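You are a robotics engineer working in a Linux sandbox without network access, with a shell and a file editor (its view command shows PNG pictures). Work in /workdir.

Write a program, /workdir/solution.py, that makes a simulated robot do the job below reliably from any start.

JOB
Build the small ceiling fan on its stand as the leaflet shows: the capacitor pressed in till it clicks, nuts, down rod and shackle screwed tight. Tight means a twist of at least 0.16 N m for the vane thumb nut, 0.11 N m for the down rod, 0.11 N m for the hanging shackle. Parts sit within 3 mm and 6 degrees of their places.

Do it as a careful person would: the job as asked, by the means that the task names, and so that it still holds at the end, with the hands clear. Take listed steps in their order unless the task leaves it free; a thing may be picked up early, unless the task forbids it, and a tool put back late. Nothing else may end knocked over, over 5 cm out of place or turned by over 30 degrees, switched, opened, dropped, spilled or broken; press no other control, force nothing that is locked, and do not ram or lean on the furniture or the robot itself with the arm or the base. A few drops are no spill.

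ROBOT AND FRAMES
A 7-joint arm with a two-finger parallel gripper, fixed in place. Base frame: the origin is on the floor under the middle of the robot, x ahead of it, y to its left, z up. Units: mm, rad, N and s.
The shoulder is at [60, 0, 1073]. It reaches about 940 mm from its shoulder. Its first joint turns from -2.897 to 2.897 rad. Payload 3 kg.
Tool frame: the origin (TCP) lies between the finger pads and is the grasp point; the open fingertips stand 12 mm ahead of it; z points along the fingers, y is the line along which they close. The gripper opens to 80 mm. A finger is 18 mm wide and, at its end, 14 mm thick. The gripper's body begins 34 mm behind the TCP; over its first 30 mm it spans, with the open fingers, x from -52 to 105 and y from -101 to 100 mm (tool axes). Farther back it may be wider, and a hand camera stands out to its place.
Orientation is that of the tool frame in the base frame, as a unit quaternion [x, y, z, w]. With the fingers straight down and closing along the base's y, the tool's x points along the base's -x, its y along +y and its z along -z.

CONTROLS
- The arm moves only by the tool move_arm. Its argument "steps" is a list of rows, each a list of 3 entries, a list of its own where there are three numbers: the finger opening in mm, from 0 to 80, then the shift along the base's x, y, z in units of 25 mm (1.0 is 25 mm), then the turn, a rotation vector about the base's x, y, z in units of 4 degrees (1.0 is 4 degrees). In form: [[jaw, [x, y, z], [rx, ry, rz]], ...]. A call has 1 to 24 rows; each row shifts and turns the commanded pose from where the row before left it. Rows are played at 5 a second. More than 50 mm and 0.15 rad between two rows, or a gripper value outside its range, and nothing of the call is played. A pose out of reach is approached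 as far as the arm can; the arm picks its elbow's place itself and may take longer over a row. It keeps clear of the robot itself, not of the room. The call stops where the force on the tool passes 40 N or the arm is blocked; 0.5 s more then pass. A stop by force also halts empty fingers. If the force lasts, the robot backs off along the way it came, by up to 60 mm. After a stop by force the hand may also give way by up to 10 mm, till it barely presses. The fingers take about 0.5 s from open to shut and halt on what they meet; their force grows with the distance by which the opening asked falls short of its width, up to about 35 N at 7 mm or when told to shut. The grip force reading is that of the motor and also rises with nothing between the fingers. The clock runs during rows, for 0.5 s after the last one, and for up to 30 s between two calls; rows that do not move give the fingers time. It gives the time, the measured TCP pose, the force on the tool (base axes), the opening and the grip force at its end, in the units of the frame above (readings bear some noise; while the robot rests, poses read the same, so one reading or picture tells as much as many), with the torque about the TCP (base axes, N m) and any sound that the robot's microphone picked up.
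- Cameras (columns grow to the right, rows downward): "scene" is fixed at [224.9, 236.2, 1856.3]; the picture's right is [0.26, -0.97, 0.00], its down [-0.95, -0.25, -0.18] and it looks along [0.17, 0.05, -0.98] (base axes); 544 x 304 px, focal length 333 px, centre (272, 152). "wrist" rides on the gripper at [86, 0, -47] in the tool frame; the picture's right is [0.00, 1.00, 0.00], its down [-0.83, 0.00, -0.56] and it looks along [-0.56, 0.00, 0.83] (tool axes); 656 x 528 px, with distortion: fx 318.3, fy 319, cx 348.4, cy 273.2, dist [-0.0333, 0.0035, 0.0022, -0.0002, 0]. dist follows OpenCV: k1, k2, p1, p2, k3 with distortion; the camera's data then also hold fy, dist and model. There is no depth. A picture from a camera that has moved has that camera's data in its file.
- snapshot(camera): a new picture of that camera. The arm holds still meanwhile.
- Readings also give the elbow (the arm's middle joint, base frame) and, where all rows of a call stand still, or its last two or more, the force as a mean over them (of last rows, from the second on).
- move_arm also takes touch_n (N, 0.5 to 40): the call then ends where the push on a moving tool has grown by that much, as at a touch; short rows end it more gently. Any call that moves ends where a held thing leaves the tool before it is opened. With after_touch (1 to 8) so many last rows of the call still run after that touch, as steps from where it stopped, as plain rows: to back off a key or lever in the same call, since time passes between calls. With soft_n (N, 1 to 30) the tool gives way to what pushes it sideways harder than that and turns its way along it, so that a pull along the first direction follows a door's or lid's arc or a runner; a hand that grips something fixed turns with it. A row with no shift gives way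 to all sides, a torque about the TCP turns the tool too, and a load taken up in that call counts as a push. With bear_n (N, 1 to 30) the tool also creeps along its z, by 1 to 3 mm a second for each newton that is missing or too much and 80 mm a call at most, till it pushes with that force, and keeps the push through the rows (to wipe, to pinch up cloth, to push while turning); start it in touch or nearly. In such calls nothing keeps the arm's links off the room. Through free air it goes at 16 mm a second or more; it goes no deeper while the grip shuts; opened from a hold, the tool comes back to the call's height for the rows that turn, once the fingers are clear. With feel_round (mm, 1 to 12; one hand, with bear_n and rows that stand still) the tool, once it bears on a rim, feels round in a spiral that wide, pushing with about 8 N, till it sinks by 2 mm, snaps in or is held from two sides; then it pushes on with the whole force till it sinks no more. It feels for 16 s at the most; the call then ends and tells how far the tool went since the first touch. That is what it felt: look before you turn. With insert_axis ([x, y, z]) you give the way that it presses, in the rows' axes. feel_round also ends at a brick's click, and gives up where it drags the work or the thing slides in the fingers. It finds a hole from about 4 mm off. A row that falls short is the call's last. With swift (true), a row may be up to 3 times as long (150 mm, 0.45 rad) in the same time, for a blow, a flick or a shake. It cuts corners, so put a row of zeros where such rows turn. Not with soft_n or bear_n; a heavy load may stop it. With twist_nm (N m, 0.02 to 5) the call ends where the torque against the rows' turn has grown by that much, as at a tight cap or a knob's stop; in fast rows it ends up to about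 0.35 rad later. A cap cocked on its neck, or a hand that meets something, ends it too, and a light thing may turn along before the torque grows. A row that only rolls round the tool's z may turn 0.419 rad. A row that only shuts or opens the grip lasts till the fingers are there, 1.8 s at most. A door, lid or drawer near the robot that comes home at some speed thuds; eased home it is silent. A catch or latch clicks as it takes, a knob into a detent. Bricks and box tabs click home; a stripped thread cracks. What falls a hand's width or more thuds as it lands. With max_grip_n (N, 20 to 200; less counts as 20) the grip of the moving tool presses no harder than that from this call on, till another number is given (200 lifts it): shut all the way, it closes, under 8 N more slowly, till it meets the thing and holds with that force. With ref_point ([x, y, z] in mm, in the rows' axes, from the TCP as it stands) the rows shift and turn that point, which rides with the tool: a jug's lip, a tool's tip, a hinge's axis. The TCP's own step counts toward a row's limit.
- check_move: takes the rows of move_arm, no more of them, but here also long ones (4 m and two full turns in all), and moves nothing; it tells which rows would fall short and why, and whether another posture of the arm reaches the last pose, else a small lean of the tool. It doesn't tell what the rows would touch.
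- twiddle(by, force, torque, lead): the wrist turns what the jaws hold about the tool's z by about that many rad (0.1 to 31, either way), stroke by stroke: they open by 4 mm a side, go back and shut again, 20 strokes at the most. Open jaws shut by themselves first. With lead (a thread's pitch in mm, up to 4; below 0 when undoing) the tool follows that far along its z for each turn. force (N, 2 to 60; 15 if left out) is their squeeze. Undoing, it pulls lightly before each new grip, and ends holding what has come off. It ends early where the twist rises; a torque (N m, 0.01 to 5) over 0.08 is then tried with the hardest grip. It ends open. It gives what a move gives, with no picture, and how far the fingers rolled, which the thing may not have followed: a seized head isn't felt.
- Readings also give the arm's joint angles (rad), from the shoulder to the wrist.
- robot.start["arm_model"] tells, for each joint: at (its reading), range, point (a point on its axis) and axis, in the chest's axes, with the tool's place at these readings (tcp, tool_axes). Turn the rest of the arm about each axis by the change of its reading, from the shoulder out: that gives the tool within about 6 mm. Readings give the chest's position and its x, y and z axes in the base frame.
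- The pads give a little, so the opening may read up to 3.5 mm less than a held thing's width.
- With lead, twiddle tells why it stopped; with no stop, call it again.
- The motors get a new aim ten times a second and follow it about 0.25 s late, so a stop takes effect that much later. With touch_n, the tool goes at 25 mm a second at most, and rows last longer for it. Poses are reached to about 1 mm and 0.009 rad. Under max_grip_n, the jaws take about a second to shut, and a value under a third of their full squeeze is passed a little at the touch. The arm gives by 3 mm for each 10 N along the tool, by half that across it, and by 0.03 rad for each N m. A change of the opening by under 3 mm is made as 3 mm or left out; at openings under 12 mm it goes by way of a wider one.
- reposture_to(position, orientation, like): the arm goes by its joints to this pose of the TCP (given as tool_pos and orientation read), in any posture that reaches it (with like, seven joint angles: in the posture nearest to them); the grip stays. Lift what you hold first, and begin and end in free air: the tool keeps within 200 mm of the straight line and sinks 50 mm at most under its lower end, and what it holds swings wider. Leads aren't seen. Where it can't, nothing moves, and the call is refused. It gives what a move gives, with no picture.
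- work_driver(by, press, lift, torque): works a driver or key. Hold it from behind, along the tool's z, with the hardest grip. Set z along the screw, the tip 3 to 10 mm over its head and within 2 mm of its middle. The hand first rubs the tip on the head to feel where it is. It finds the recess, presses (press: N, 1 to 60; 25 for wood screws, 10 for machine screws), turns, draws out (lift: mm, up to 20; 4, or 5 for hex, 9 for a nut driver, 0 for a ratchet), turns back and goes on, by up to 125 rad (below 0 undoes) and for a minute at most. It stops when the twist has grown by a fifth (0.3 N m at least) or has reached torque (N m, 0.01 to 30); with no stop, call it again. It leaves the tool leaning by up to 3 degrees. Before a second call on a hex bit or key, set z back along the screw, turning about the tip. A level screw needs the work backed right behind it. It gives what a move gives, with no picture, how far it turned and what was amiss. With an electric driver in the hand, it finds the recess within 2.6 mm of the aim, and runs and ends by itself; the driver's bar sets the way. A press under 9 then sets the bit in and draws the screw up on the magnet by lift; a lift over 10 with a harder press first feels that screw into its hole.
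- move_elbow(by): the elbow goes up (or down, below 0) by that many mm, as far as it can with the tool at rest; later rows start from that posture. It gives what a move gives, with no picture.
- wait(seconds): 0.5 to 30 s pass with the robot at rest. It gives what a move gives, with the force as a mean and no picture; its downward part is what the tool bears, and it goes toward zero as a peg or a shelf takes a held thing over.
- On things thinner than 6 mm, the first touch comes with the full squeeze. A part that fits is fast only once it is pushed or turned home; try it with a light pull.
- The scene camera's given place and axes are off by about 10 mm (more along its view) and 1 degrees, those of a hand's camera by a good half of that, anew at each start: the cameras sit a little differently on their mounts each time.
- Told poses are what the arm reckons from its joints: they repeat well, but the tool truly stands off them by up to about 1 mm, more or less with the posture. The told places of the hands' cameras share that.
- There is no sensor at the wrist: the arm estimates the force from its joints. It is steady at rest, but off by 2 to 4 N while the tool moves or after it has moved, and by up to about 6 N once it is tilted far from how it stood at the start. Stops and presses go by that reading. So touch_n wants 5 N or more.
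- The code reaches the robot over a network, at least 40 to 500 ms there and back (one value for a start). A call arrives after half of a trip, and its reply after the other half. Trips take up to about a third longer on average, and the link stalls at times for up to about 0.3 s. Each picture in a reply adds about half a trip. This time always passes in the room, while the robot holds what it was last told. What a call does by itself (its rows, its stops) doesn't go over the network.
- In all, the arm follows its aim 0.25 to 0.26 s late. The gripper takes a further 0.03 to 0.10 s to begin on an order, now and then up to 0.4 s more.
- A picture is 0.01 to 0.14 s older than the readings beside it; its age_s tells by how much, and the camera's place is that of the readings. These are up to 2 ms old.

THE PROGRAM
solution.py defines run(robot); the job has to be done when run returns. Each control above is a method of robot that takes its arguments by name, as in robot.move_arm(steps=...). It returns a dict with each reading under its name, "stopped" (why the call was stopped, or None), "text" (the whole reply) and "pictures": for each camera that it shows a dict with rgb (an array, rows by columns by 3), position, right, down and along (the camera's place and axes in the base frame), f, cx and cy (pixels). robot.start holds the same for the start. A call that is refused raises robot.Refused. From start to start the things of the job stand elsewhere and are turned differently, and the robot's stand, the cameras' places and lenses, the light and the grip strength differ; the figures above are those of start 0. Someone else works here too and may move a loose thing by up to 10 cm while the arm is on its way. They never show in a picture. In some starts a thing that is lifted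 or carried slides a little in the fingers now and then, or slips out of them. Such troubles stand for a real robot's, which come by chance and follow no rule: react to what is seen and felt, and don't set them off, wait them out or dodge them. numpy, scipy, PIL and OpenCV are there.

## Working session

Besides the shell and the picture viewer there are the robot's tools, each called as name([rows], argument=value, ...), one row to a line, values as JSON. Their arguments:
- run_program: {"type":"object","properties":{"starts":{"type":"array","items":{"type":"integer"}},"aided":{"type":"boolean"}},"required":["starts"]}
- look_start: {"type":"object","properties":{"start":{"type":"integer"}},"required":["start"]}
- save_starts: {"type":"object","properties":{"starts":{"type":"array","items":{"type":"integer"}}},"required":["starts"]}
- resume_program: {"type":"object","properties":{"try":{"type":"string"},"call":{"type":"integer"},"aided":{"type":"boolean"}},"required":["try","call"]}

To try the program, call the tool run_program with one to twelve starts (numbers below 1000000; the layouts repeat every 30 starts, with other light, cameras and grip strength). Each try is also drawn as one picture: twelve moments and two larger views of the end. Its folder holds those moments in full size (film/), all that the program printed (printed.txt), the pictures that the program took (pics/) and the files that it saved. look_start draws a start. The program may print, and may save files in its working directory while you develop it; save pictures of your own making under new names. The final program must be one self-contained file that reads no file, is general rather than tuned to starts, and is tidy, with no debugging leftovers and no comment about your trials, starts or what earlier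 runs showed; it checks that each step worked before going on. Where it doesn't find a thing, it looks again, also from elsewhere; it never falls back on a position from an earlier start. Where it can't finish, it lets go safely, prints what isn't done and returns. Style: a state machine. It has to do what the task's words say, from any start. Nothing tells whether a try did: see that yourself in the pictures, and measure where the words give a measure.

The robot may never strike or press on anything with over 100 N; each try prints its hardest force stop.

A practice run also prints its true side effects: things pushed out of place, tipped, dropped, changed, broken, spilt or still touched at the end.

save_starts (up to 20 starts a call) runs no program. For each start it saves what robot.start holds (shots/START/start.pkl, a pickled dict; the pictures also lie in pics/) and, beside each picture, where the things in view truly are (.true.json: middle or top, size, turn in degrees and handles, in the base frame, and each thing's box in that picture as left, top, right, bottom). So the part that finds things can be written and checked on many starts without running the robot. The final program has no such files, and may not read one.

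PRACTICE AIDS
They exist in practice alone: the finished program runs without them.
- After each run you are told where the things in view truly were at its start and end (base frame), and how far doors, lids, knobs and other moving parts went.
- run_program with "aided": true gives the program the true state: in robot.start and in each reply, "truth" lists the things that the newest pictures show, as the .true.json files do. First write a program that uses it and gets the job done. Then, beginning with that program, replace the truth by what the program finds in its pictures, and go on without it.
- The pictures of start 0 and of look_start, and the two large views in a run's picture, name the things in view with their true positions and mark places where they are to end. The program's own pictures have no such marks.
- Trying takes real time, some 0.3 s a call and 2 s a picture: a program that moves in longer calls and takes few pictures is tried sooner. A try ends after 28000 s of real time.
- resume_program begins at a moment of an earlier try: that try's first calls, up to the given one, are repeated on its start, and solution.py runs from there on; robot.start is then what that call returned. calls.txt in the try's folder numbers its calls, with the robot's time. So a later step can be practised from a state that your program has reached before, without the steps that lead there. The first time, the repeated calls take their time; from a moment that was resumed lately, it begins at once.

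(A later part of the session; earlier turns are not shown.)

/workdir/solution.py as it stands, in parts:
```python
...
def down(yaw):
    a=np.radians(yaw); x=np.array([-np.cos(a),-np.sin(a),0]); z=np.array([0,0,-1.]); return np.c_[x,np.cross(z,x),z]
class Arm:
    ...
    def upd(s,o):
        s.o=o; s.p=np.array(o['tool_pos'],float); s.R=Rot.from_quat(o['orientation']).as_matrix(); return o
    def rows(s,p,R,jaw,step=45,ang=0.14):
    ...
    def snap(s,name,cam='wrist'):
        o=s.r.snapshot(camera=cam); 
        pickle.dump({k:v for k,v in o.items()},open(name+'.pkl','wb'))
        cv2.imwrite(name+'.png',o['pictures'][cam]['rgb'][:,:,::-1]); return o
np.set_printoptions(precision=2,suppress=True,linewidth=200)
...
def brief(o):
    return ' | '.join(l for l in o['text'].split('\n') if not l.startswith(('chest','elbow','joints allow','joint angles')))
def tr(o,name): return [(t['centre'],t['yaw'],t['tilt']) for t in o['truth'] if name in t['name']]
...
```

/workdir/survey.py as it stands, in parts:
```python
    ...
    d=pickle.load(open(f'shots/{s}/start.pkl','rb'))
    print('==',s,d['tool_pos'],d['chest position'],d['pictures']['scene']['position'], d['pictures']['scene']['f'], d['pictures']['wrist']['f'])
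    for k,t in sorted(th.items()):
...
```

View /workdir/view/a.png

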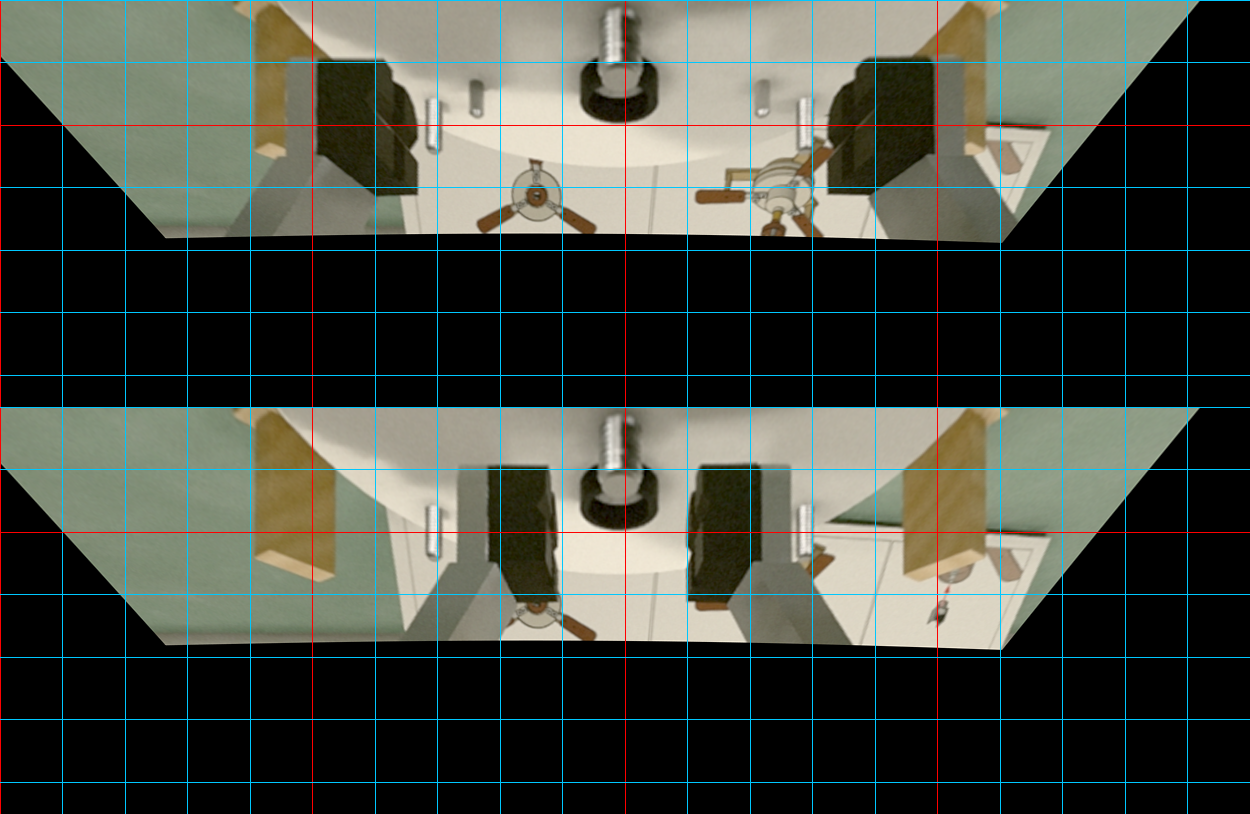

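```bash
mkdir -p /workdir/src; cd /workdir/src
cat > 00_head.py <<'EOF'
"""Build the small ceiling fan on its stand, in the order of the leaflet.

Every thing is known by its shape. It is found by laying that shape over the edges in the
wrist camera's pictures, and measured again before it is gripped and while it is held.
Grips and paths are chosen against a height map of all that has been seen. A state machine
(class Job) takes each part through fetching, fitting, tightening and checking.

Lengths are in mm and angles in rad; a pose is a 4 x 4 matrix in the base frame.
"""
import enum
import functools
import itertools

import cv2
import numpy as np
from scipy.spatial.transform import Rotation

EOF
cat > 10_geometry.py <<'EOF'
# ---------------------------------------------------------------------------- geometry

X, Y, Z = np.eye(3)
DEG = np.pi / 180
inverse = np.linalg.inv


def length(v):
    return np.linalg.norm(v, axis=-1)


def unit(v):
    v = np.asarray(v, float)
    return v / np.maximum(length(v), 1e-9)[..., None]


def turn(vector):
    """The rotation matrix of a rotation vector (or of each of many)."""
    vector = np.asarray(vector, float)
    return Rotation.from_rotvec(vector.reshape(-1, 3)).as_matrix().reshape(vector.shape + (3,))


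def turn_vector(axes):
    return Rotation.from_matrix(axes).as_rotvec()


def about(axis, angle):
    return turn(np.multiply.outer(angle, axis))


def heading(angle):
    return np.stack([np.cos(angle), np.sin(angle), np.zeros_like(angle)], -1)


def bearing(v):
    return np.arctan2(v[..., 1], v[..., 0])


def wrap(angle, middle=0.0):
    return (angle - middle + np.pi) % (2 * np.pi) - np.pi + middle


def circle(count):
    return np.arange(count) * 2 * np.pi / count


def sphere(count):
    """Evenly spread unit vectors, from straight up to straight down."""
    z = np.linspace(1, -1, count)
    return heading(np.arange(count) * 2.39996) * np.sqrt(1 - z * z)[:, None] + np.outer(z, Z)


def swing(start, end):
    """The rotation vector that takes one direction to another by the shortest way."""
    axis = np.cross(start, end)
    angle = np.arctan2(length(axis), np.sum(start * end, -1))
    return unit(axis + 1e-7 * X) * angle[..., None]


def pose(position=(0, 0, 0), axes=np.eye(3)):
    position, axes = np.asarray(position, float), np.asarray(axes, float)
    out = np.zeros(np.broadcast_shapes(position.shape[:-1], axes.shape[:-2]) + (4, 4))
    out[..., :3, :3], out[..., :3, 3], out[..., 3, 3] = axes, position, 1
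    return out


def place(frame, points):
    """Points of a frame (or of each of many) in the axes that the frame is given in."""
    moved = points @ np.swapaxes(frame[..., :3, :3], -1, -2)
    return moved + (frame[..., :3, 3] if frame.ndim == 2 else frame[..., None, :3, 3])


def raised(frame, by):
    return pose(np.multiply.outer(by, Z)) @ frame


def tilt(frame):
    return np.arccos(np.clip(frame[..., 2, 2], -1, 1))


def levelled(frame):
    return pose(frame[:3, 3], turn(swing(frame[:3, 2], Z)) @ frame[:3, :3])


def grid(*ranges):
    return np.stack(np.meshgrid(*ranges, indexing="ij"), -1).reshape(-1, len(ranges))


def steps_along(start, end, spacing):
    """The middles of equal pieces of a line, and the length of a piece."""
    span = length(end - start)
    count = max(1, int(np.ceil(span / spacing)))
    return start + np.outer((np.arange(count) + 0.5) / count, end - start), span / count


EOF
cat > 20_shapes.py <<'EOF'
# ------------------------------------------------------------------------------ shapes

class Solid:
    """A body made from a flat outline. Its edges are points, each with a short piece of line."""

    CELL = 0.2

    def __init__(self, outline, filled, low, high, frame):
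        self.outline, self.frame = np.array(outline, float), pose() if frame is None else frame
        self.middle = (np.array(low) + high) / 2
        self.radius = length(np.subtract(high, low)) / 2
        self.corner = filled.min(0) - 1
        mask = np.zeros(((filled.max(0) + 1 - self.corner) / self.CELL).astype(int)[::-1], np.uint8)
        cv2.fillPoly(mask, [np.round((filled - self.corner) / self.CELL).astype(np.int32)], 1)
        self.mask = cv2.erode(mask, np.ones((5, 5), np.uint8)).astype(bool)

    def within_outline(self, u, v):
        column = ((u - self.corner[0]) / self.CELL + 0.5).astype(int).clip(0, self.mask.shape[1] - 1)
        row = ((v - self.corner[1]) / self.CELL + 0.5).astype(int).clip(0, self.mask.shape[0] - 1)
        return self.mask[row, column]

    def sides(self):
        return zip(self.outline, np.roll(self.outline, -1, 0))

    def hides(self, points, eye):
        """Which of the points lie behind this body, seen from the eye."""
        rays = unit(eye - points)
        nearest = np.sum((self.middle - points) * rays, 1)
        half = np.sqrt(np.maximum(self.radius ** 2 - length(self.middle - points) ** 2 + nearest ** 2, 0))
        enter, leave = np.maximum(nearest - half, 0.3), np.minimum(nearest + half, length(eye - points))
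        hidden = leave > enter
        if hidden.any():
            depth = enter[hidden, None] + np.outer((leave - enter)[hidden], np.linspace(0, 1, 48) ** 1.5)
            hidden[hidden] = self.contains(points[hidden, None] + depth[..., None] * rays[hidden, None]).any(1)
        return hidden


class Lathe(Solid):
    """An outline of (radius, height) pairs, listed up the outside and spun about z."""

    def __init__(self, outline, frame=None):
        filled = np.array(outline, float)
        (_, bottom), (radius, top) = filled.min(0), filled.max(0)
        filled[filled[:, 0] == 0, 0] = -2
        super().__init__(outline, filled, (-radius, 0, bottom), (radius, 0, top), frame)

    def contains(self, points):
        return self.within_outline(np.hypot(points[..., 0], points[..., 1]), points[..., 2])

    def edges(self, eye, spacing):
        for start, end in self.sides():
            if start[0] > 0:
                angles = circle(max(10, int(2 * np.pi * start[0] / spacing)))
                yield (start[0] * heading(angles) + start[1] * Z,
                       heading(angles + np.pi / 2) * start[0] * angles[1])
            widen, rise = end - start
            if rise > 0 and start[0] > 0:
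                grazing = (start[0] + widen * (eye[2] - start[1]) / rise) / max(length(eye[:2]), 1e-6)
                for side in (-1, 1) if abs(grazing) < 1 else ():
                    out = heading(bearing(eye) + side * np.arccos(grazing))
                    yield line_edge(start[0] * out + start[1] * Z, end[0] * out + end[1] * Z, spacing)

    def surface(self, spacing):
        for start, end in self.sides():
            if start[0] > 0 or end[0] > 0:
                for radius, height in [start, *steps_along(start, end, spacing)[0]]:
                    yield radius * heading(circle(int(2 * np.pi * radius / spacing) + 1)) + height * Z


class Prism(Solid):
    """An outline in x and y, drawn out along z."""

    def __init__(self, outline, bottom, top, frame=None):
        filled = np.array(outline, float)
        super().__init__(outline, filled, (*filled.min(0), bottom), (*filled.max(0), top), frame)
        self.levels = (bottom, top)

    def contains(self, points):
        return (self.within_outline(points[..., 0], points[..., 1])
                & (points[..., 2] > self.levels[0] + 0.25) & (points[..., 2] < self.levels[1] - 0.25))

    def edges(self, eye, spacing):
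        for start, end in self.sides():
            for level in self.levels:
                yield line_edge(np.r_[start, level], np.r_[end, level], spacing)
            if len(self.outline) == 4:
                yield line_edge(np.r_[start, self.levels[0]], np.r_[start, self.levels[1]], spacing)

    def surface(self, spacing):
        rim = np.vstack([[start, *steps_along(start, end, spacing)[0]] for start, end in self.sides()])
        face = grid(*(np.arange(low, high, spacing) for low, high in zip(rim.min(0), rim.max(0))))
        face = face[self.within_outline(*face.T)]
        for level in np.linspace(*self.levels, int(np.ptp(self.levels) / spacing) + 2):
            yield np.c_[rim, np.full(len(rim), level)]
        for level in self.levels:
            yield np.c_[face, np.full(len(face), level)]


def line_edge(start, end, spacing):
    points, piece = steps_along(start, end, spacing)
    return points, np.tile(unit(end - start) * piece, (len(points), 1))


def block(x, y, z, frame=None):
    return Prism([(x[0], y[0]), (x[1], y[0]), (x[1], y[1]), (x[0], y[1])], *z, frame)


def peg(radius, bottom, top, frame=None):
    return Lathe([(0, bottom), (radius, bottom), (radius, top), (0, top)], frame)


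class Shape:
    """A rigid thing as a union of solids. `spacing` is the distance between its edge points."""

    def __init__(self, solids, spacing=2.0):
        self.solids, self.spacing = solids, spacing

    def hides(self, points, eye):
        hidden = np.zeros(len(points), bool)
        for solid in self.solids:
            back = inverse(solid.frame)
            hidden[~hidden] = solid.hides(place(back, points[~hidden]), place(back, eye))
        return hidden

    def edges(self, eye):
        """The edges and outlines that show from the eye: points and their pieces of line."""
        points, pieces = [], []
        for solid in self.solids:
            for at, along in solid.edges(place(inverse(solid.frame), eye), self.spacing):
                points.append(place(solid.frame, at))
                pieces.append(along @ solid.frame[:3, :3].T)
        points, pieces = np.vstack(points), np.vstack(pieces)
        seen = ~self.hides(points, eye)
        return points[seen], pieces[seen]

    @functools.cache
    def surface(self, spacing):
        return np.vstack([place(solid.frame, np.vstack(list(solid.surface(spacing)))) for solid in self.solids])

    @functools.cached_property
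    def middle(self):
        points = self.surface(4.0)
        return (points.min(0) + points.max(0)) / 2

    @functools.cached_property
    def radius(self):
        return length(self.surface(4.0) - self.middle).max()


EOF
cat > 30_catalogue.py <<'EOF'
# ------------------------------------------------------------------ the things' shapes
# The z of a part points up when the part is fitted. The motor's origin is the middle of its
# top, with x toward the capacitor's socket; a vane's origin is the same point.

TABLE = 740.0
BOARD_TOP = TABLE + 8
MOTOR_TOP = TABLE + 72
ARMS = pose(axes=about(Z, np.array([180, 60, -60]) * DEG))
PIN_AT, STUD_AT, SOCKET_AT = 55.0, 76.0, 25.0


def rounded(x, y, radius, start, end):
    return [(x + radius * np.cos(a), y + radius * np.sin(a)) for a in np.linspace(start, end, 4) * DEG]


MOTOR_BODY = Lathe([(0, -52), (68, -52), (88, -38), (93, -24.2), (93, -19.3), (93, -3), (90, 0), (0, 0)])
MOTOR = Shape(
    [MOTOR_BODY, peg(5.8, 0, 15.5), Lathe([(10.3, 0), (12.7, 0), (12.7, 7.4), (10.3, 7.4)], pose(SOCKET_AT * X))]
    + [solid for arm in ARMS for solid in (
        peg(2.45, 0, 10, arm @ pose(PIN_AT * X)), peg(2.95, 0, 17.5, arm @ pose(STUD_AT * X)),
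        block((161, 175), (-13.8, 13.8), (-60, -0.8), arm), block((50, 180), (-20, 20), (-72, -60), arm))],
    spacing=5.0)
BOARD = Shape([block((-125, 125), (-125, 125), (-8, 0))], spacing=8.0)
VANE = Shape([
    block((46.2, 200), (-11, 11), (0, 6)),
    Lathe([(2.95, 5.9), (3.0, 5.9), (3.0, 6), (2.95, 6)], pose(PIN_AT * X)),
    Lathe([(3.55, 5.9), (3.6, 5.9), (3.6, 6), (3.55, 6)], pose(STUD_AT * X)),
    Prism(rounded(117.7, -16.5, 7.7, 180, 270) + rounded(240, -8, 20, 270, 360)
          + rounded(240, 8, 20, 0, 90) + rounded(117.7, 16.5, 7.7, 90, 180),
          -2.5, 0, pose(8.5 * Z, about(X, 7.2 * DEG)))], spacing=4.0)
NUT = Shape([Lathe([(2.9, 0), (7, 0), (7, 4), (12.3, 4), (12.3, 14), (2.9, 14)])])
CAPACITOR = Shape([Lathe([(0, 0), (8.6, 0), (9.85, 1.2), (9.85, 36), (0, 36)])])
ROD = Shape([Lathe([(0, 0), (8.8, 0), (8.8, 150), (5.2, 154), (5.2, 169), (0, 169)])], spacing=3.0)
MOTOR_CANOPY = Shape([Lathe([(40, 0), (43.7, 0), (43.7, 40), (16, 54), (16, 68), (9.35, 68), (9.35, 52), (40, 37)])],
                     spacing=4.0)
SLEEVE = Shape([Lathe([(9.7, 0), (14, 0), (14, 30), (9.7, 30)])])
CEILING_CANOPY = Shape([Lathe([(9.8, 0), (15, 0), (15, 10), (38.7, 27), (38.7, 48), (34.6, 48), (34.6, 29),
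                               (9.8, 12)])], spacing=4.0)
SHACKLE = Shape([
    peg(11, 0, 16.5), block((-15, 15), (-12.5, 12.5), (16.5, 19.5)),
    block((-15, -12.3), (-12, 12), (19.5, 50)), block((12.3, 15), (-12, 12), (19.5, 50)),
    Lathe([(0, -12), (10.6, -12), (10.6, -7), (7.4, -2), (7.4, 2), (10.6, 7), (10.6, 12), (0, 12)],
          pose(36.4 * Z, about(Y, np.pi / 2)))], spacing=2.5)

# The hand, in the tool frame.
CAMERA_MOUNT = pose((86, 0, -47), turn(turn_vector(np.array([[0, -0.8271, -0.5621], [1, 0, 0], [0, -0.5621, 0.8271]]))))
HAND = Shape([
    block((-23, 23), (-101, 101), (-50, -34)), block((-32, 32), (-101, 101), (-100, -48)),
    block((-52, -31), (-35, 35), (-85, -41)), block((30, 76), (-20, 20), (-100, -62)),
    block((74, 108), (-22, 22), (-85, -46)), block((-88, 40), (-30, 30), (-145, -105)), peg(46, -190, -100)])


@functools.cache
def fingers(opening, grown=0.0):
    outline = np.array([(-grown, 12 + grown), (-grown, -11), (14 - grown, -34), (38 + grown, -34),
                        (14.5 + grown, -5), (14.5 + grown, 12 + grown)]) + (opening / 2, 0)
    across = np.array([[0, 0, 1], [1, 0, 0], [0, 1, 0]])
    return Shape([Prism(outline, -9 - grown, 9 + grown, pose(axes=about(Z, side) @ across)) for side in (0, np.pi)])


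EOF
cat > 50_arm.py <<'EOF'
# ----------------------------------------------------------------------------- the arm

def pointing_down(yaw, lean=np.zeros(3)):
    """Tool axes with the camera on the side opposite to `yaw`, then leant by a rotation vector."""
    return turn(lean) @ about(Z, yaw) @ np.diag([-1.0, 1.0, -1.0])


def yaw_and_lean(tool):
    lean = swing(-Z, tool[..., :3, 2])
    return bearing(-(turn(-lean) @ tool[..., :3, :3])[..., 0]), lean


class Kinematics:
    """Foretells the arm's posture for many tool poses at once."""

    def __init__(self, start):
        model, chest = start["arm_model"], np.array(start["chest position"])
        self.rest, self.range = np.array(model["at"]), np.array(model["range"])
        self.points, self.axes = np.array(model["point"]) + chest, unit(model["axis"])
        self.tool = pose(model["tcp"] + chest, turn(turn_vector(np.array(model["tool_axes"]).T)))
        self.shoulder = self.points[1]
        self.reach = length(np.diff(self.points[[1, 3, 5]], axis=0)).sum()

    def forward(self, joints):
        """The joints' points and axes and the tool's pose."""
        frame, points, axes = pose(np.zeros((len(joints), 3))), [], []
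        for point, axis, change in zip(self.points, self.axes, (joints - self.rest).T):
            points.append(frame[:, :3, :3] @ point + frame[:, :3, 3])
            axes.append(frame[:, :3, :3] @ axis)
            rotation = about(axis, change)
            frame = frame @ pose(point - rotation @ point, rotation)
        return np.stack(points, 1), np.stack(axes, 1), frame @ self.tool

    def step(self, joints, goals):
        points, axes, tool = self.forward(joints)
        error = np.c_[(goals - tool)[:, :3, 3] / 300,
                      turn_vector(goals[:, :3, :3] @ np.swapaxes(tool[:, :3, :3], 1, 2))]
        effect = np.concatenate([np.cross(axes, tool[:, None, :3, 3] - points) / 300, axes], 2)
        effect[:, 2] = 0
        gram = np.swapaxes(effect, 1, 2) @ effect + 1e-3 * np.eye(6)
        change = (effect @ np.linalg.solve(gram, error[..., None]))[..., 0]
        change /= np.maximum(1, np.abs(change).max(1, keepdims=True) / 0.5)
        return np.clip(joints + change, *self.range.T), length(error)

    def roll(self, tool):
        """The tool's yaw against the arm's own bearing, on the turn that the last joint can make."""
        middle = -self.range[6].mean()
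        return wrap(yaw_and_lean(tool)[0] - bearing(tool[..., :3, 3] - self.shoulder), middle)

    def postures(self, tools):
        """Joint angles for each tool pose, and whether they reach it."""
        yaw, lean = yaw_and_lean(tools)
        joints = np.tile([0, 0.5, 0, 1.6, 0, 1.04, 0], (len(tools), 1))
        joints[:, 0], joints[:, 6] = bearing(tools[:, :3, 3] - self.shoulder), -self.roll(tools)
        for share in np.linspace(-0.1, 2, 16).clip(0, 1):
            joints, error = self.step(joints, pose(tools[:, :3, 3], pointing_down(yaw, share * lean)))
        return joints, error < 0.004

    def links(self, joints):
        """The middles of the balls that wrap the wrist and the forearm, and the wrist's own middle."""
        points, axes, tool = self.forward(joints)
        elbow, wrist, across = points[:, 3], points[:, 5], axes[:, 5]
        flange = tool[:, :3, 3] - 210 * tool[:, :3, 2]
        forearm = [wrist + (elbow - wrist) * share + across * side for share in (0, 0.25, 0.5) for side in (-60, 60)]
        return np.stack([flange, wrist, *forearm], 1), wrist


class Slipped(Exception):
    """The held part has left the fingers."""


class Blocked(Exception):
    """The arm did not get where it was sent."""


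class Arm:
    """The robot's controls in terms of poses."""

    STILL = [[0, 0, 0], [0, 0, 0]]

    def __init__(self, robot):
        self.robot, self.kinematics = robot, Kinematics(robot.start)
        self.opening = 80.0
        self.read(robot.start)
        self.camera_offset = self.told_tool(robot.start["pictures"]["wrist"])[:3, 3] - self.position

    @staticmethod
    def told_tool(picture):
        return told_camera(picture) @ inverse(CAMERA_MOUNT)

    def read(self, reply):
        self.position = np.array(reply["tool_pos"], float)
        self.tool = pose(self.position, Rotation.from_quat(reply["orientation"]).as_matrix())
        self.joints, self.width = np.array(reply["joint angles"]), reply["width"]
        self.force = np.array(reply.get("mean force", reply["force"]))
        self.stopped, self.text = reply["stopped"], reply["text"]

    def rows(self, start, poses):
        rows = []
        for goal in poses:
            shift, rotation = (goal - start)[:3, 3], turn_vector(goal[:3, :3] @ start[:3, :3].T)
            rows.append([float(self.opening), (shift / 25).tolist(), (rotation / (4 * DEG)).tolist()])
            start = goal
        return rows

    def play(self, rows, **options):
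        self.read(self.robot.move_arm(steps=rows, **options))

    def follow(self, poses, stride=45.0, **options):
        """Go through the poses by straight lines. Tells whether the arm went on to the end."""
        path = [self.tool]
        for goal in poses:
            start = path[-1]
            shift, rotation = (goal - start)[:3, 3], turn_vector(goal[:3, :3] @ start[:3, :3].T)
            count = int(max(length(shift) / stride, length(rotation) / 0.135)) + 1
            shares = np.arange(1, count + 1)[:, None] / count
            path.extend(pose(start[:3, 3] + shares * shift, turn(shares * rotation) @ start[:3, :3]))
        for first in range(1, len(path), 24):
            self.play(self.rows(self.tool if first == 1 else path[first - 1], path[first:first + 24]), **options)
            if self.stopped:
                return False
        return True

    def grip(self, opening):
        self.opening = opening
        self.play([[float(opening), *self.STILL]] * 2)

    def picture(self):
        data = self.robot.snapshot(camera="wrist")["pictures"]["wrist"]
        return Picture(data, pose(-self.camera_offset) @ self.told_tool(data), self.width)


EOF
cat > 60_world.py <<'EOF'
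# --------------------------------------------------------------- free space and routes

class HeightMap:
    """The height of the highest thing over each spot of the table."""

    CELL, CORNER, SIZE = 2.0, np.array([-500.0, -1100.0]), (850, 1100)
    LINK_RADIUS = 62.0

    def __init__(self, clouds):
        self.tops = np.full(self.SIZE, TABLE, np.float32)
        for points in clouds:
            np.maximum.at(self.tops, self.cells(points), points[:, 2])
        self.widened = {}

    def cells(self, points):
        return tuple(((points[..., k] - self.CORNER[k]) / self.CELL + 0.5).astype(int).clip(0, self.SIZE[k] - 1)
                     for k in (0, 1))

    def gap(self, points, margin):
        """How far the lowest of the points stands over all that is within `margin` of it sideways."""
        if margin not in self.widened:
            size = 2 * round(margin / self.CELL) + 1
            self.widened[margin] = cv2.dilate(self.tops, cv2.getStructuringElement(cv2.MORPH_ELLIPSE, (size, size)))
        return (points[..., 2] - self.widened[margin][self.cells(points)]).min(-1)

    def link_gap(self, links):
        return np.minimum(self.gap(links, 36) - self.LINK_RADIUS, self.gap(links, 60) - 0.6 * self.LINK_RADIUS)


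def route(arm, goal, heights, load=None, clearance=18.0):
    """Poses that lead straight up, across as low as is safe, and straight down to the goal."""
    kinematics, start = arm.kinematics, arm.tool
    first = wrap(kinematics.roll(start), -arm.joints[6])
    ends = np.array([np.r_[tool[:3, 3], roll, yaw_and_lean(tool)[1]]
                     for tool, roll in ((start, first), (goal, kinematics.roll(goal)))])
    change = ends[1] - ends[0]
    count = int(max(length(change[:2]) / 10, length(change[3:]) / 0.05, 1)) + 2
    way = ends[0] + np.outer(np.linspace(0, 1, count), change)
    poses = pose(way[:, :3], pointing_down(way[:, 3] + bearing(way[:, :3] - kinematics.shoulder), way[:, 4:]))
    body = [HAND.surface(14.0), fingers(round(max(arm.width, arm.opening))).surface(8.0)]
    body = np.vstack(body if load is None else body + [load])
    gap = np.minimum(heights.gap(place(poses, body), 16),
                     heights.link_gap(kinematics.links(kinematics.postures(poses)[0])[0]))
    needed = way[:, 2] + np.maximum(clearance - gap, 0)
    arch = needed.copy()
    for a, b in itertools.combinations(range(count), 2):
        arch[a:b + 1] = np.maximum(arch[a:b + 1], np.linspace(needed[a], needed[b], b - a + 1))
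    poses[:, 2, 3] = arch
    chosen = sorted({*range(0, count, 2), count - 1})
    return [*poses[chosen], goal]


EOF
cat > 40_vision.py <<'EOF'
# ------------------------------------------------------------------------------ vision

def told_camera(data):
    return pose(data["position"], turn(turn_vector(np.c_[data["right"], data["down"], data["along"]])))


class Picture:
    def __init__(self, data, tool=None, opening=80.0):
        self.data, self.tool, self.opening = data, tool, opening


EOF
cd ..; cat > build.py <<'EOF'
import glob,sys
src=''.join(open(f).read() for f in sorted(glob.glob('/workdir/src/[0-9]*.py')))
open('/workdir/dev/fan.py','w').write(src)
extra=''.join('\n'+open(f).read() for f in sys.argv[1:])
open('/workdir/solution.py','w').write(src.rstrip('\n')+'\n'+extra)
EOF
python build.py; cd dev; python - <<'EOF'
from fan import *
import pickle,time
np.set_printoptions(precision=3,suppress=True,linewidth=200)
for s in (0,1,5):
    o=pickle.load(open(f'../shots/{s}/start.pkl','rb')); k=Kinematics(o); print(k.reach,k.tool[:3,3],o['tool_pos'])
    t=pose(o['tool_pos'],Rotation.from_quat(o['orientation']).as_matrix()); print(k.postures(t[None]),o['joint angles'])
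import glob
for f in sorted(glob.glob('../runs/008_start0/*.pkl'))[:0]: pass
N=3000; T=pose(np.tile([600,200,800.],(N,1)),pointing_down(np.random.rand(N)*6.28,heading(np.random.rand(N)*6.28)*np.random.rand(N,1)*1.0))
t=time.time(); q,ok=k.postures(T); print(time.time()-t,ok.mean())
for n in 'MOTOR BOARD VANE NUT SHACKLE ROD HAND'.split():
    sh=globals()[n]; t=time.time(); e=sh.edges(np.array([100,50,200.])); t1=time.time(); p=sh.surface(1.5); print(n,len(e[0]),t1-t,len(p),time.time()-t1)
print(len(HAND.surface(14.)),len(fingers(40).surface(4.)))
EOF
```

```text
719.4369706069484 [ 418.1 -104.8 1101.1] [417.9, -104.9, 1101.2]
(array([[-0.286, -0.568,  0.   ,  2.544,  0.   ,  1.166, -0.286]]), array([ True])) [-0.269, -0.567, -0.016, 2.545, -0.009, 1.164, -0.278]
719.3183304918439 [ 135.4  521.8 1031.7] [135.6, 521.9, 1032.0]
(array([[ 1.427, -0.017,  0.   ,  2.195,  0.   ,  0.964,  1.427]]), array([ True])) [1.408, -0.017, 0.019, 2.196, 0.002, 0.963, 1.426]
719.2746675130077 [ 336.9  413.6 1059.4] [337.0, 413.7, 1059.4]
(array([[ 0.981, -0.133,  0.   ,  2.254, -0.001,  1.022,  0.98 ]]), array([ True])) [0.967, -0.133, 0.014, 2.255, 0.0, 1.023, 0.977]
0.20649266242980957 0.831
MOTOR 807 0.01332545280456543 67761 0.01086282730102539
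BOARD 128 0.0014548301696777344 59816 0.004554033279418945
VANE 286 0.004613399505615234 12006 0.0017383098602294922
NUT 78 0.0008487701416015625 1228 0.0007526874542236328
SHACKLE 293 0.004940032958984375 5092 0.0025148391723632812
ROD 153 0.00101470947265625 4318 0.0020177364349365234
HAND 972 0.022318124771118164 82315 0.00820016860961914
1292 704
```

```bash
cd /workdir; cat >> src/60_world.py <<'EOF'
def viewpoint(arm, heights, target, distance, azimuth, slant):
    """A free tool pose that shows the target from about that side, or None."""
    tries = grid(np.arange(0, 200, 20), np.array([1, 0.6, 0.2, -0.5]), circle(24))
    further, share, roll = tries.T
    toward = -(heading(azimuth) * np.sin(slant * share)[:, None] + np.outer(np.cos(slant * share), Z))
    axes = turn(swing(Z, toward)) @ about(Z, roll) @ about(X, -7 * DEG)
    tools = pose(target - toward * (distance + further)[:, None], axes) @ inverse(CAMERA_MOUNT)
    joints, reached = arm.kinematics.postures(tools)
    links, wrist = arm.kinematics.links(joints)
    body = np.vstack([HAND.surface(14.0), fingers(round(arm.opening)).surface(8.0)])
    free = np.minimum(heights.gap(place(tools, body), 16), heights.link_gap(links)) > 15
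    free &= reached & arm.kinematics.at_ease(joints, wrist, 0.25, 20)
    lean = length(yaw_and_lean(tools)[1])
    cost = further / 60 + 2 * (1 - share) + 2 * lean ** 2 + 0.1 * np.abs(joints[:, 6] - arm.joints[6])
    return tools[np.where(free, cost, np.inf).argmin()] if free.any() else None


EOF
python - <<'EOF'
s=open('/workdir/src/50_arm.py').read()
s=s.replace('''    def links(self, joints):''','''    def at_ease(self, joints, wrist, angle, distance):
        """Whether the postures keep that far from the joints' stops and from a stretched arm."""
        room = np.minimum(joints - self.range[:, 0], self.range[:, 1] - joints).min(1)
        return (room > angle) & (length(wrist - self.shoulder) < self.reach - distance)

    def links(self, joints):''')
open('/workdir/src/50_arm.py','w').write(s)
EOF
cat > dev/collect.py <<'EOF'
import pickle
def run(robot):
    np.set_printoptions(precision=2,suppress=True,linewidth=200)
    arm=Arm(robot); out={'start':robot.start,'pics':[]}; truth={}
    def note(o):
        for t in o.get('truth',[]): truth[(t['name'],tuple(np.round(np.array(t['centre'])/1)))]=t
    note(robot.start)
    def named(n): return [t for t in truth.values() if t['name']==n]
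    m=named('fan motor')[0]; O=np.array(m['centre'])+36.3*heading((m['yaw']+90)*DEG); O[2]=812; b=bearing(O-[60,0,0])
    def flat(z): return np.c_[grid(np.arange(-300,1100,10.),np.arange(-900,1000,10.)),np.full(140*190,z)]
    def look(tag,H,target,d,az,sl):
        g=viewpoint(arm,H,np.array(target,float),d,az,sl*DEG)
        if g is None: print(tag,'no view'); return
        ok=arm.follow(route(arm,g,H))
        q=arm.kinematics.postures(g[None])[0][0]
        print(tag,ok,arm.stopped,(arm.tool-g)[:3,3],'q',arm.joints,'dq',arm.joints-q)
        o=robot.snapshot(camera='wrist'); note(o); d=o['pictures']['wrist']
        out['pics'].append(dict(tag=tag,data=d,tool=pose(-arm.camera_offset)@arm.told_tool(d),width=arm.width,told=arm.tool,joints=arm.joints))
    H=HeightMap([flat(1010)])
    for k,a in enumerate((0,.6,-.6)): look('over',H,[60,0,740]+heading(b+a)*(length(O[:2]-[60,0])-20),520,b+a+np.pi,15)
    cl=[]
    for t in truth.values():
        c=np.array(t['centre']); s=np.array(t['size'])/2
        if t['name']=='fan motor': cl.append(place(pose(O,about(Z,(m['yaw']+90)*DEG)),MOTOR.surface(1.5))); continue
        if t['tilt']>5 and 'leaf' not in t['name']: s[:2]=s.max()
        g=grid(np.arange(-s[0],s[0],2),np.arange(-s[1],s[1],2)); z=np.full(len(g),t['foot_top_z'][1])
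        if 'leaf' in t['name']: print(t); z=np.minimum(z,770+(g[:,1]+s[1])*2)
        cl.append(place(pose([*c[:2],0],about(Z,t['yaw']*DEG)),np.c_[g,z]))
    if not named('leaflet'):
        g=grid(np.arange(170,380,2.),np.arange(-300,300,2.)); cl.append(place(pose([*O[:2],0],about(Z,b)),np.c_[g,np.minimum(1005,770+(g[:,0]-170)*2)]))
    H=HeightMap(cl)
    for a,sl,d in ((180,0,230),(90,35,190),(0,30,190),(-90,35,190),(180,55,190),(180,30,160)): look('motor',H,O,d,b+a*DEG,sl)
    V=np.mean([t['centre'] for t in named('fan vane')],0)
    for a in (120,-120): look('vanes',H,V,280,bearing(V)+a*DEG,20)
    r=named('down rod')[0]; B=np.array(r['centre'])+about(Z,r['yaw']*DEG)@[-85,-85,0]; B[2]=748
    for a,sl in ((180,25),(90,25),(0,12),(-90,25)): look('parts',H,B,330,bearing(B)+a*DEG,sl)
    for t in list(truth.values()):
        if any(k in t['name'] for k in('nut','capac','sleeve','shack','canopy','down rod')) and not t.get('seen'):
            for u in truth.values():
                if u['name']==t['name'] and length(np.subtract(u['centre'],t['centre']))<8: u['seen']=1
            for a in (125,-125)[:1+(t['tilt']>5)]: look(t['name'],H,t['centre'],150 if t['size'][2]<45 else 190,bearing(np.array(t['centre']))+a*DEG,28)
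    out['truth']=list(truth.values()); out['motor']=pose(O,about(Z,(m['yaw']+90)*DEG))
    pickle.dump(out,open('set.pkl','wb'))
EOF
python build.py dev/collect.py
```

```text
(no output)
```

run_program(starts=[28,3], aided=true)

```text
start 28: the program ran to its end; ended at 140 s after 62 calls; force stops 0; side effects: none; picture: runs/012_start28/film.png
truly, at the start (base frame, mm): fan motor middle [615.0, 512.0, 785.0], turned -43.0 degrees; fan vane middle [276.0, 750.0, 766.0], turned 42.0 degrees; fan vane middle [333.0, 687.0, 766.0], turned 42.0 degrees; fan vane middle [390.0, 624.0, 766.0], turned 42.0 degrees; motor canopy middle [800.0, 261.0, 782.0], turned 56.0 degrees; rod sleeve middle [719.0, 189.0, 763.0], turned 156.0 degrees; ceiling canopy middle [754.0, 56.0, 772.0], turned 96.0 degrees; vane thumb nut middle [588.0, 169.0, 749.0], turned 126.0 degrees; vane thumb nut middle [676.0, 240.0, 755.0], turned 151.0 degrees; vane thumb nut middle [742.0, 336.0, 755.0], turned 34.0 degrees; capacitor middle [637.0, 180.0, 758.0], turned 113.0 degrees; down rod middle [866.0, 201.0, 832.0], turned -45.0 degrees; hanging shackle middle [838.0, 124.0, 761.0], turned -162.0 degrees; parts board middle [745.0, 201.0, 750.0], turned -45.0 degrees
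truly, at the end (base frame, mm): fan motor middle [615.0, 512.0, 785.0], turned -43.0 degrees; fan vane middle [276.0, 750.0, 766.0], turned 42.0 degrees; fan vane middle [333.0, 687.0, 766.0], turned 42.0 degrees; fan vane middle [390.0, 624.0, 766.0], turned 42.0 degrees; motor canopy middle [800.0, 261.0, 782.0], turned 56.0 degrees; rod sleeve middle [719.0, 189.0, 763.0], turned 156.0 degrees; ceiling canopy middle [754.0, 56.0, 772.0], turned 96.0 degrees; vane thumb nut middle [588.0, 169.0, 749.0], turned 126.0 degrees; vane thumb nut middle [676.0, 240.0, 755.0], turned 151.0 degrees; vane thumb nut middle [742.0, 336.0, 755.0], turned 34.0 degrees; capacitor middle [637.0, 180.0, 758.0], turned 113.0 degrees; down rod middle [866.0, 201.0, 832.0], turned -45.0 degrees; hanging shackle middle [838.0, 124.0, 761.0], turned -162.0 degrees; parts board middle [745.0, 201.0, 750.0], turned -45.0 degrees
0.03 -1.6 ] q [ 0.72  1.   -0.04  0.95  0.19  1.13  0.14] dq [ 0.02  0.   -0.04 -0.    0.04  0.   -0.01]
vanes True None [0.61 0.53 0.84] q [ 1.23  0.77 -0.06  1.17  0.14  1.3   1.  ] dq [ 0.04  0.01 -0.06 -0.01  0.04  0.01 -0.02]
vanes True None [ 0.84  0.37 -1.07] q [ 1.07  0.84  0.19  1.04 -0.19  1.42 -0.74] dq [-0.11  0.01  0.19 -0.01 -0.14  0.01  0.06]
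parts True None [-1.55  0.32  0.49] q [ 0.54  0.44 -0.29  1.67  0.13  1.1  -0.06] dq [ 0.25  0.01 -0.29  0.    0.13  0.01 -0.08]
parts True None [ 0.33 -0.25  1.19] q [ 0.69  0.65 -0.45  1.39  0.33  1.18  1.5 ] dq [ 0.34  0.05 -0.45 -0.01  0.28  0.04 -0.14]
parts True None [-0.97 -0.91 -0.1 ] q [ 0.18  0.46  0.16  1.69 -0.3   0.78 -2.64] dq [-0.14  0.    0.16 -0.   -0.11  0.02  0.06]
parts True None [ 0.99 -0.45 -0.21] q [ 0.24  0.59 -0.04  1.42 -0.02  1.13 -1.62] dq [ 0.03  0.   -0.04 -0.    0.02 -0.   -0.02]
motor canopy True None [ 0.51 -0.44 -0.38] q [ 0.57  0.94 -0.38  1.13  0.37  1.08  0.93] dq [ 0.24  0.04 -0.38 -0.01  0.35  0.04 -0.15]
rod sleeve True None [-0.29  0.42 -0.46] q [ 0.6   0.78 -0.4   1.55  0.32  0.9   0.73] dq [ 0.33  0.05 -0.4  -0.01  0.36  0.03 -0.2 ]
ceiling canopy True None [-0.53 -0.56  0.37] q [ 0.48  0.75 -0.48  1.51  0.32  1.01  0.67] dq [ 0.37  0.06 -0.48  0.    0.38  0.02 -0.21]
vane thumb nut True None [0.76 0.04 0.2 ] q [ 0.76  0.5  -0.45  2.11  0.28  0.64  0.7 ] dq [ 0.46  0.05 -0.45 -0.02  0.35  0.04 -0.24]
vane thumb nut True None [-1.03 -0.5  -0.39] q [ 0.37  0.43 -0.05  2.15  0.09  0.58 -0.93] dq [ 0.05 -0.   -0.05  0.01  0.04 -0.   -0.03]
vane thumb nut True None [0.44 0.79 0.61] q [ 0.7   0.75 -0.39  1.63  0.27  0.87  0.7 ] dq [ 0.33  0.04 -0.39 -0.    0.35  0.02 -0.2 ]
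vane thumb nut True None [-0.85 -0.61  0.15] q [ 0.65  1.01 -0.33  1.15  0.31  1.02  0.84] dq [ 0.21  0.02 -0.33  0.    0.32  0.02 -0.15]
capacitor True None [0.82 1.21 0.08] q [ 0.72  0.59 -0.45  1.92  0.31  0.73  0.69] dq [ 0.43  0.06 -0.45 -0.01  0.37  0.03 -0.24]
capacitor True None [0.48 0.03 0.22] q [ 0.39  0.53 -0.07  1.94  0.11  0.69 -0.94] dq [ 0.07  0.   -0.07 -0.    0.06  0.01 -0.04]
down rod True None [ 1.17  0.41 -0.66] q [ 0.49  0.92 -0.44  1.1   0.49  1.01  1.16] dq [ 0.27  0.06 -0.44 -0.03  0.4   0.06 -0.16]
hanging shackle True None [-0.15 -1.13  0.21] q [ 0.44  0.91 -0.42  1.28  0.48  0.92  0.98] dq [ 0.29  0.05 -0.42 -0.01  0.42  0.05 -0.2 ]
hanging shackle True None [ 1.11 -0.81 -0.82] q [ 0.21  0.98 -0.1   1.04  0.09  1.08 -1.04] dq [ 0.06  0.   -0.1  -0.    0.1  -0.   -0.04]

start 3: the program ran to its end; ended at 136 s after 59 calls; force stops 0; side effects: none; picture: runs/012_start3/film.png
truly, at the start (base frame, mm): fan motor middle [631.0, -120.0, 785.0], turned -92.0 degrees; fan vane middle [573.0, 282.0, 766.0], turned 3.0 degrees; fan vane middle [578.0, 197.0, 766.0], turned 3.0 degrees; fan vane middle [582.0, 112.0, 766.0], turned 3.0 degrees; motor canopy middle [658.0, -423.0, 782.0], turned -88.0 degrees; rod sleeve middle [621.0, -529.0, 763.0], turned 166.0 degrees; ceiling canopy middle [514.0, -561.0, 772.0], turned 94.0 degrees; vane thumb nut middle [464.0, -344.0, 755.0], turned 59.0 degrees; vane thumb nut middle [549.0, -338.0, 755.0], turned -88.0 degrees; vane thumb nut middle [624.0, -337.0, 755.0], turned 147.0 degrees; capacitor middle [522.0, -407.0, 758.0], turned -130.0 degrees; down rod middle [674.0, -520.0, 832.0], turned -88.0 degrees; hanging shackle middle [728.0, -572.0, 757.0], turned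 -83.0 degrees; parts board middle [575.0, 197.0, 750.0], turned -87.0 degrees
truly, at the end (base frame, mm): fan motor middle [631.0, -120.0, 785.0], turned -92.0 degrees; fan vane middle [573.0, 282.0, 766.0], turned 3.0 degrees; fan vane middle [578.0, 197.0, 766.0], turned 3.0 degrees; fan vane middle [582.0, 112.0, 766.0], turned 3.0 degrees; motor canopy middle [658.0, -423.0, 782.0], turned -88.0 degrees; rod sleeve middle [621.0, -529.0, 763.0], turned 166.0 degrees; ceiling canopy middle [514.0, -561.0, 772.0], turned 94.0 degrees; vane thumb nut middle [464.0, -344.0, 755.0], turned 59.0 degrees; vane thumb nut middle [549.0, -338.0, 755.0], turned -88.0 degrees; vane thumb nut middle [624.0, -337.0, 755.0], turned 147.0 degrees; capacitor middle [522.0, -407.0, 758.0], turned -130.0 degrees; down rod middle [674.0, -520.0, 832.0], turned -88.0 degrees; hanging shackle middle [728.0, -572.0, 757.0], turned -83.0 degrees; parts board middle [586.0, -437.0, 750.0], turned -88.0 degrees
6 -0.38  0.06] q [-0.26  0.2   0.14  2.42  0.83  0.03 -0.59] dq [-0.15  0.    0.14  0.02 -0.1  -0.03  0.08]
motor True None [0.49 0.46 0.14] q [ 0.05  0.43 -0.25  1.95  0.12  0.73 -0.12] dq [ 0.24  0.01 -0.25 -0.    0.16  0.01 -0.11]
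vanes True None [-0.   -0.7  -1.36] q [ 0.46  0.17 -0.1   2.11  0.14  0.96  0.94] dq [ 0.09  0.   -0.1   0.    0.02  0.   -0.02]
vanes True None [0.43 1.35 0.65] q [ 0.32  0.2   0.02  2.05 -0.07  1.03 -0.81] dq [-0.02 -0.    0.02 -0.   -0.01  0.    0.01]
parts True None [ 1.64 -0.02 -1.28] q [-0.2   0.38 -0.52  1.81  0.14  1.03 -0.25] dq [ 0.47  0.05 -0.52 -0.01  0.21  0.01 -0.13]
parts True None [-0.12 -0.3   0.32] q [-0.13  0.65 -0.65  1.45  0.43  1.25  1.24] dq [ 0.49  0.1  -0.65 -0.02  0.39  0.06 -0.21]
parts True None [-0.57  0.27 -0.29] q [-0.5   0.78 -0.58  1.23  0.81  1.47  1.49] dq [ 0.37  0.08 -0.58 -0.02  0.37  0.13 -0.15]
parts True None [ 1.05 -0.8  -0.45] q [-0.55  0.57 -0.28  1.46  0.12  1.18 -1.66] dq [ 0.22  0.02 -0.28 -0.01  0.17  0.   -0.09]
motor canopy True None [-1.17  1.03 -0.54] q [-0.19  0.85 -0.59  1.36  0.47  1.08  0.66] dq [ 0.42  0.1  -0.59 -0.01  0.49  0.07 -0.25]
rod sleeve True None [ 0.03 -0.61 -0.07] q [-0.34  0.91 -0.57  1.51  0.86  0.7   0.92] dq [ 0.46  0.11 -0.57 -0.05  0.65  0.17 -0.34]
ceiling canopy True None [ 0.6  -0.22  0.56] q [-0.4   0.86 -0.65  1.42  0.53  1.05  0.6 ] dq [ 0.48  0.12 -0.65 -0.02  0.56  0.08 -0.29]
vane thumb nut True None [-0.47  0.96  0.26] q [-0.01  0.46 -0.68  2.25  0.54  0.57  0.53] dq [ 0.72  0.11 -0.68 -0.02  0.54  0.07 -0.37]
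vane thumb nut True None [ 0.51  0.12 -0.6 ] q [-0.03  0.62 -0.61  1.97  0.48  0.72  0.53] dq [ 0.59  0.11 -0.61 -0.02  0.53  0.07 -0.35]
vane thumb nut True None [-0.24  0.06  0.53] q [-0.07  0.77 -0.56  1.67  0.45  0.87  0.56] dq [ 0.48  0.09 -0.56 -0.02  0.51  0.06 -0.29]
capacitor True None [-0.05  0.3  -0.11] q [-0.14  0.65 -0.63  1.93  0.57  0.73  0.55] dq [ 0.6   0.12 -0.63 -0.03  0.57  0.1  -0.36]
capacitor True None [ 0.4  -1.64 -0.63] q [-0.44  0.56 -0.27  1.95  0.24  0.65 -1.19] dq [ 0.26  0.02 -0.27 -0.01  0.24  0.02 -0.16]
down rod True None [0.04 0.4  1.75] q [-0.37  0.92 -0.58  1.13  0.57  1.11  0.93] dq [ 0.35  0.08 -0.58 -0.02  0.5   0.08 -0.21]
hanging shackle True None [-0.45 -0.27  0.02] q [-0.22  0.91 -0.61  1.41  0.9   0.57  1.42] dq [ 0.47  0.12 -0.61 -0.06  0.77  0.17 -0.41]
hanging shackle True None [-1.28  0.94 -0.88] q [-0.63  0.86 -0.13  1.26  0.06  0.65 -1.76] dq [ 0.09 -0.   -0.13  0.01  0.15 -0.01 -0.08]
```

```bash
cd /workdir; head -12 runs/012_start28/printed.txt | cut -c1-200; cat > dev/ds.py <<'EOF'
import pickle,glob,cv2,numpy as np
np.set_printoptions(precision=2,suppress=True,linewidth=200)
def starts(): return sorted({int(f.split('_start')[1].split('/')[0]) for f in glob.glob('/workdir/runs/*/set.pkl')})
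def load(s): return pickle.load(open(sorted(glob.glob(f'/workdir/runs/*_start{s}/set.pkl'))[-1],'rb'))
def sheet(ims,cols,f='/workdir/view/a.png',scale=1):
    ims=[cv2.resize(i,None,fx=scale,fy=scale,interpolation=cv2.INTER_AREA if scale<1 else cv2.INTER_CUBIC) for i in ims]
    h=max(i.shape[0] for i in ims); w=max(i.shape[1] for i in ims)
    ims=[cv2.copyMakeBorder(i if i.ndim==3 else cv2.cvtColor(i,cv2.COLOR_GRAY2BGR),0,h-i.shape[0],0,w-i.shape[1],0) for i in ims]
    while len(ims)%cols: ims.append(np.zeros_like(ims[0]))
    cv2.imwrite(f,np.vstack([np.hstack(ims[i:i+cols]) for i in range(0,len(ims),cols)]))
def bgr(p): return np.ascontiguousarray(p['data']['rgb'][:,:,::-1])
def label(im,t): cv2.putText(im,t,(4,16),0,.5,(0,255,255),1); return im
EOF
cd dev; python -c "
from ds import *
d=load(28); sheet([label(bgr(p),p['tag']) for p in d['pics'][:16]],4,scale=.7)"
```

```text
over True None [ 0.52  0.08 -0.99] q [0.54 0.46 0.02 1.21 0.4  1.53 0.81] dq [-0.02  0.    0.02 -0.   -0.01 -0.    0.  ]
over True None [ 0.02 -0.75  0.87] q [0.95 0.5  0.31 1.16 0.25 1.55 0.83] dq [-0.21  0.01  0.31  0.02 -0.14 -0.03  0.07]
over True None [-1.25  1.92 -1.2 ] q [ 0.14  0.56 -0.26  1.03  0.48  1.69  0.64] dq [ 0.16  0.01 -0.26  0.    0.13  0.03 -0.05]
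motor True None [-0.36  0.29 -0.09] q [ 0.63  0.89 -0.1   1.04  0.59  1.25  1.42] dq [ 0.06  0.   -0.1  -0.01  0.08  0.02 -0.03]
motor True None [ 0.86 -0.86  0.51] q [ 0.9   0.81 -0.27  1.26  0.34  0.97  1.65] dq [ 0.18  0.02 -0.27 -0.    0.23  0.02 -0.11]
motor True None [-0.86 -0.78  1.  ] q [ 0.52  0.83  0.41  1.26 -0.53  1.   -2.56] dq [-0.28  0.04  0.41 -0.01 -0.35  0.06  0.16]
motor True None [ 0.12 -0.12 -0.25] q [ 0.45  0.88  0.38  1.18 -0.16  1.03 -1.75] dq [-0.24  0.04  0.38 -0.   -0.34  0.    0.15]
motor True None [ 1.21 -0.62  1.12] q [ 0.79  0.58 -0.04  1.83  0.13  0.25 -0.08] dq [ 0.04 -0.   -0.04  0.    0.06  0.   -0.04]
motor True None [-0.63 -0.03 -1.6 ] q [ 0.72  1.   -0.04  0.95  0.19  1.13  0.14] dq [ 0.02  0.   -0.04 -0.    0.04  0.   -0.01]
vanes True None [0.61 0.53 0.84] q [ 1.23  0.77 -0.06  1.17  0.14  1.3   1.  ] dq [ 0.04  0.01 -0.06 -0.01  0.04  0.01 -0.02]
vanes True None [ 0.84  0.37 -1.07] q [ 1.07  0.84  0.19  1.04 -0.19  1.42 -0.74] dq [-0.11  0.01  0.19 -0.01 -0.14  0.01  0.06]
parts True None [-1.55  0.32  0.49] q [ 0.54  0.44 -0.29  1.67  0.13  1.1  -0.06] dq [ 0.25  0.01 -0.29  0.    0.13  0.01 -0.08]
```

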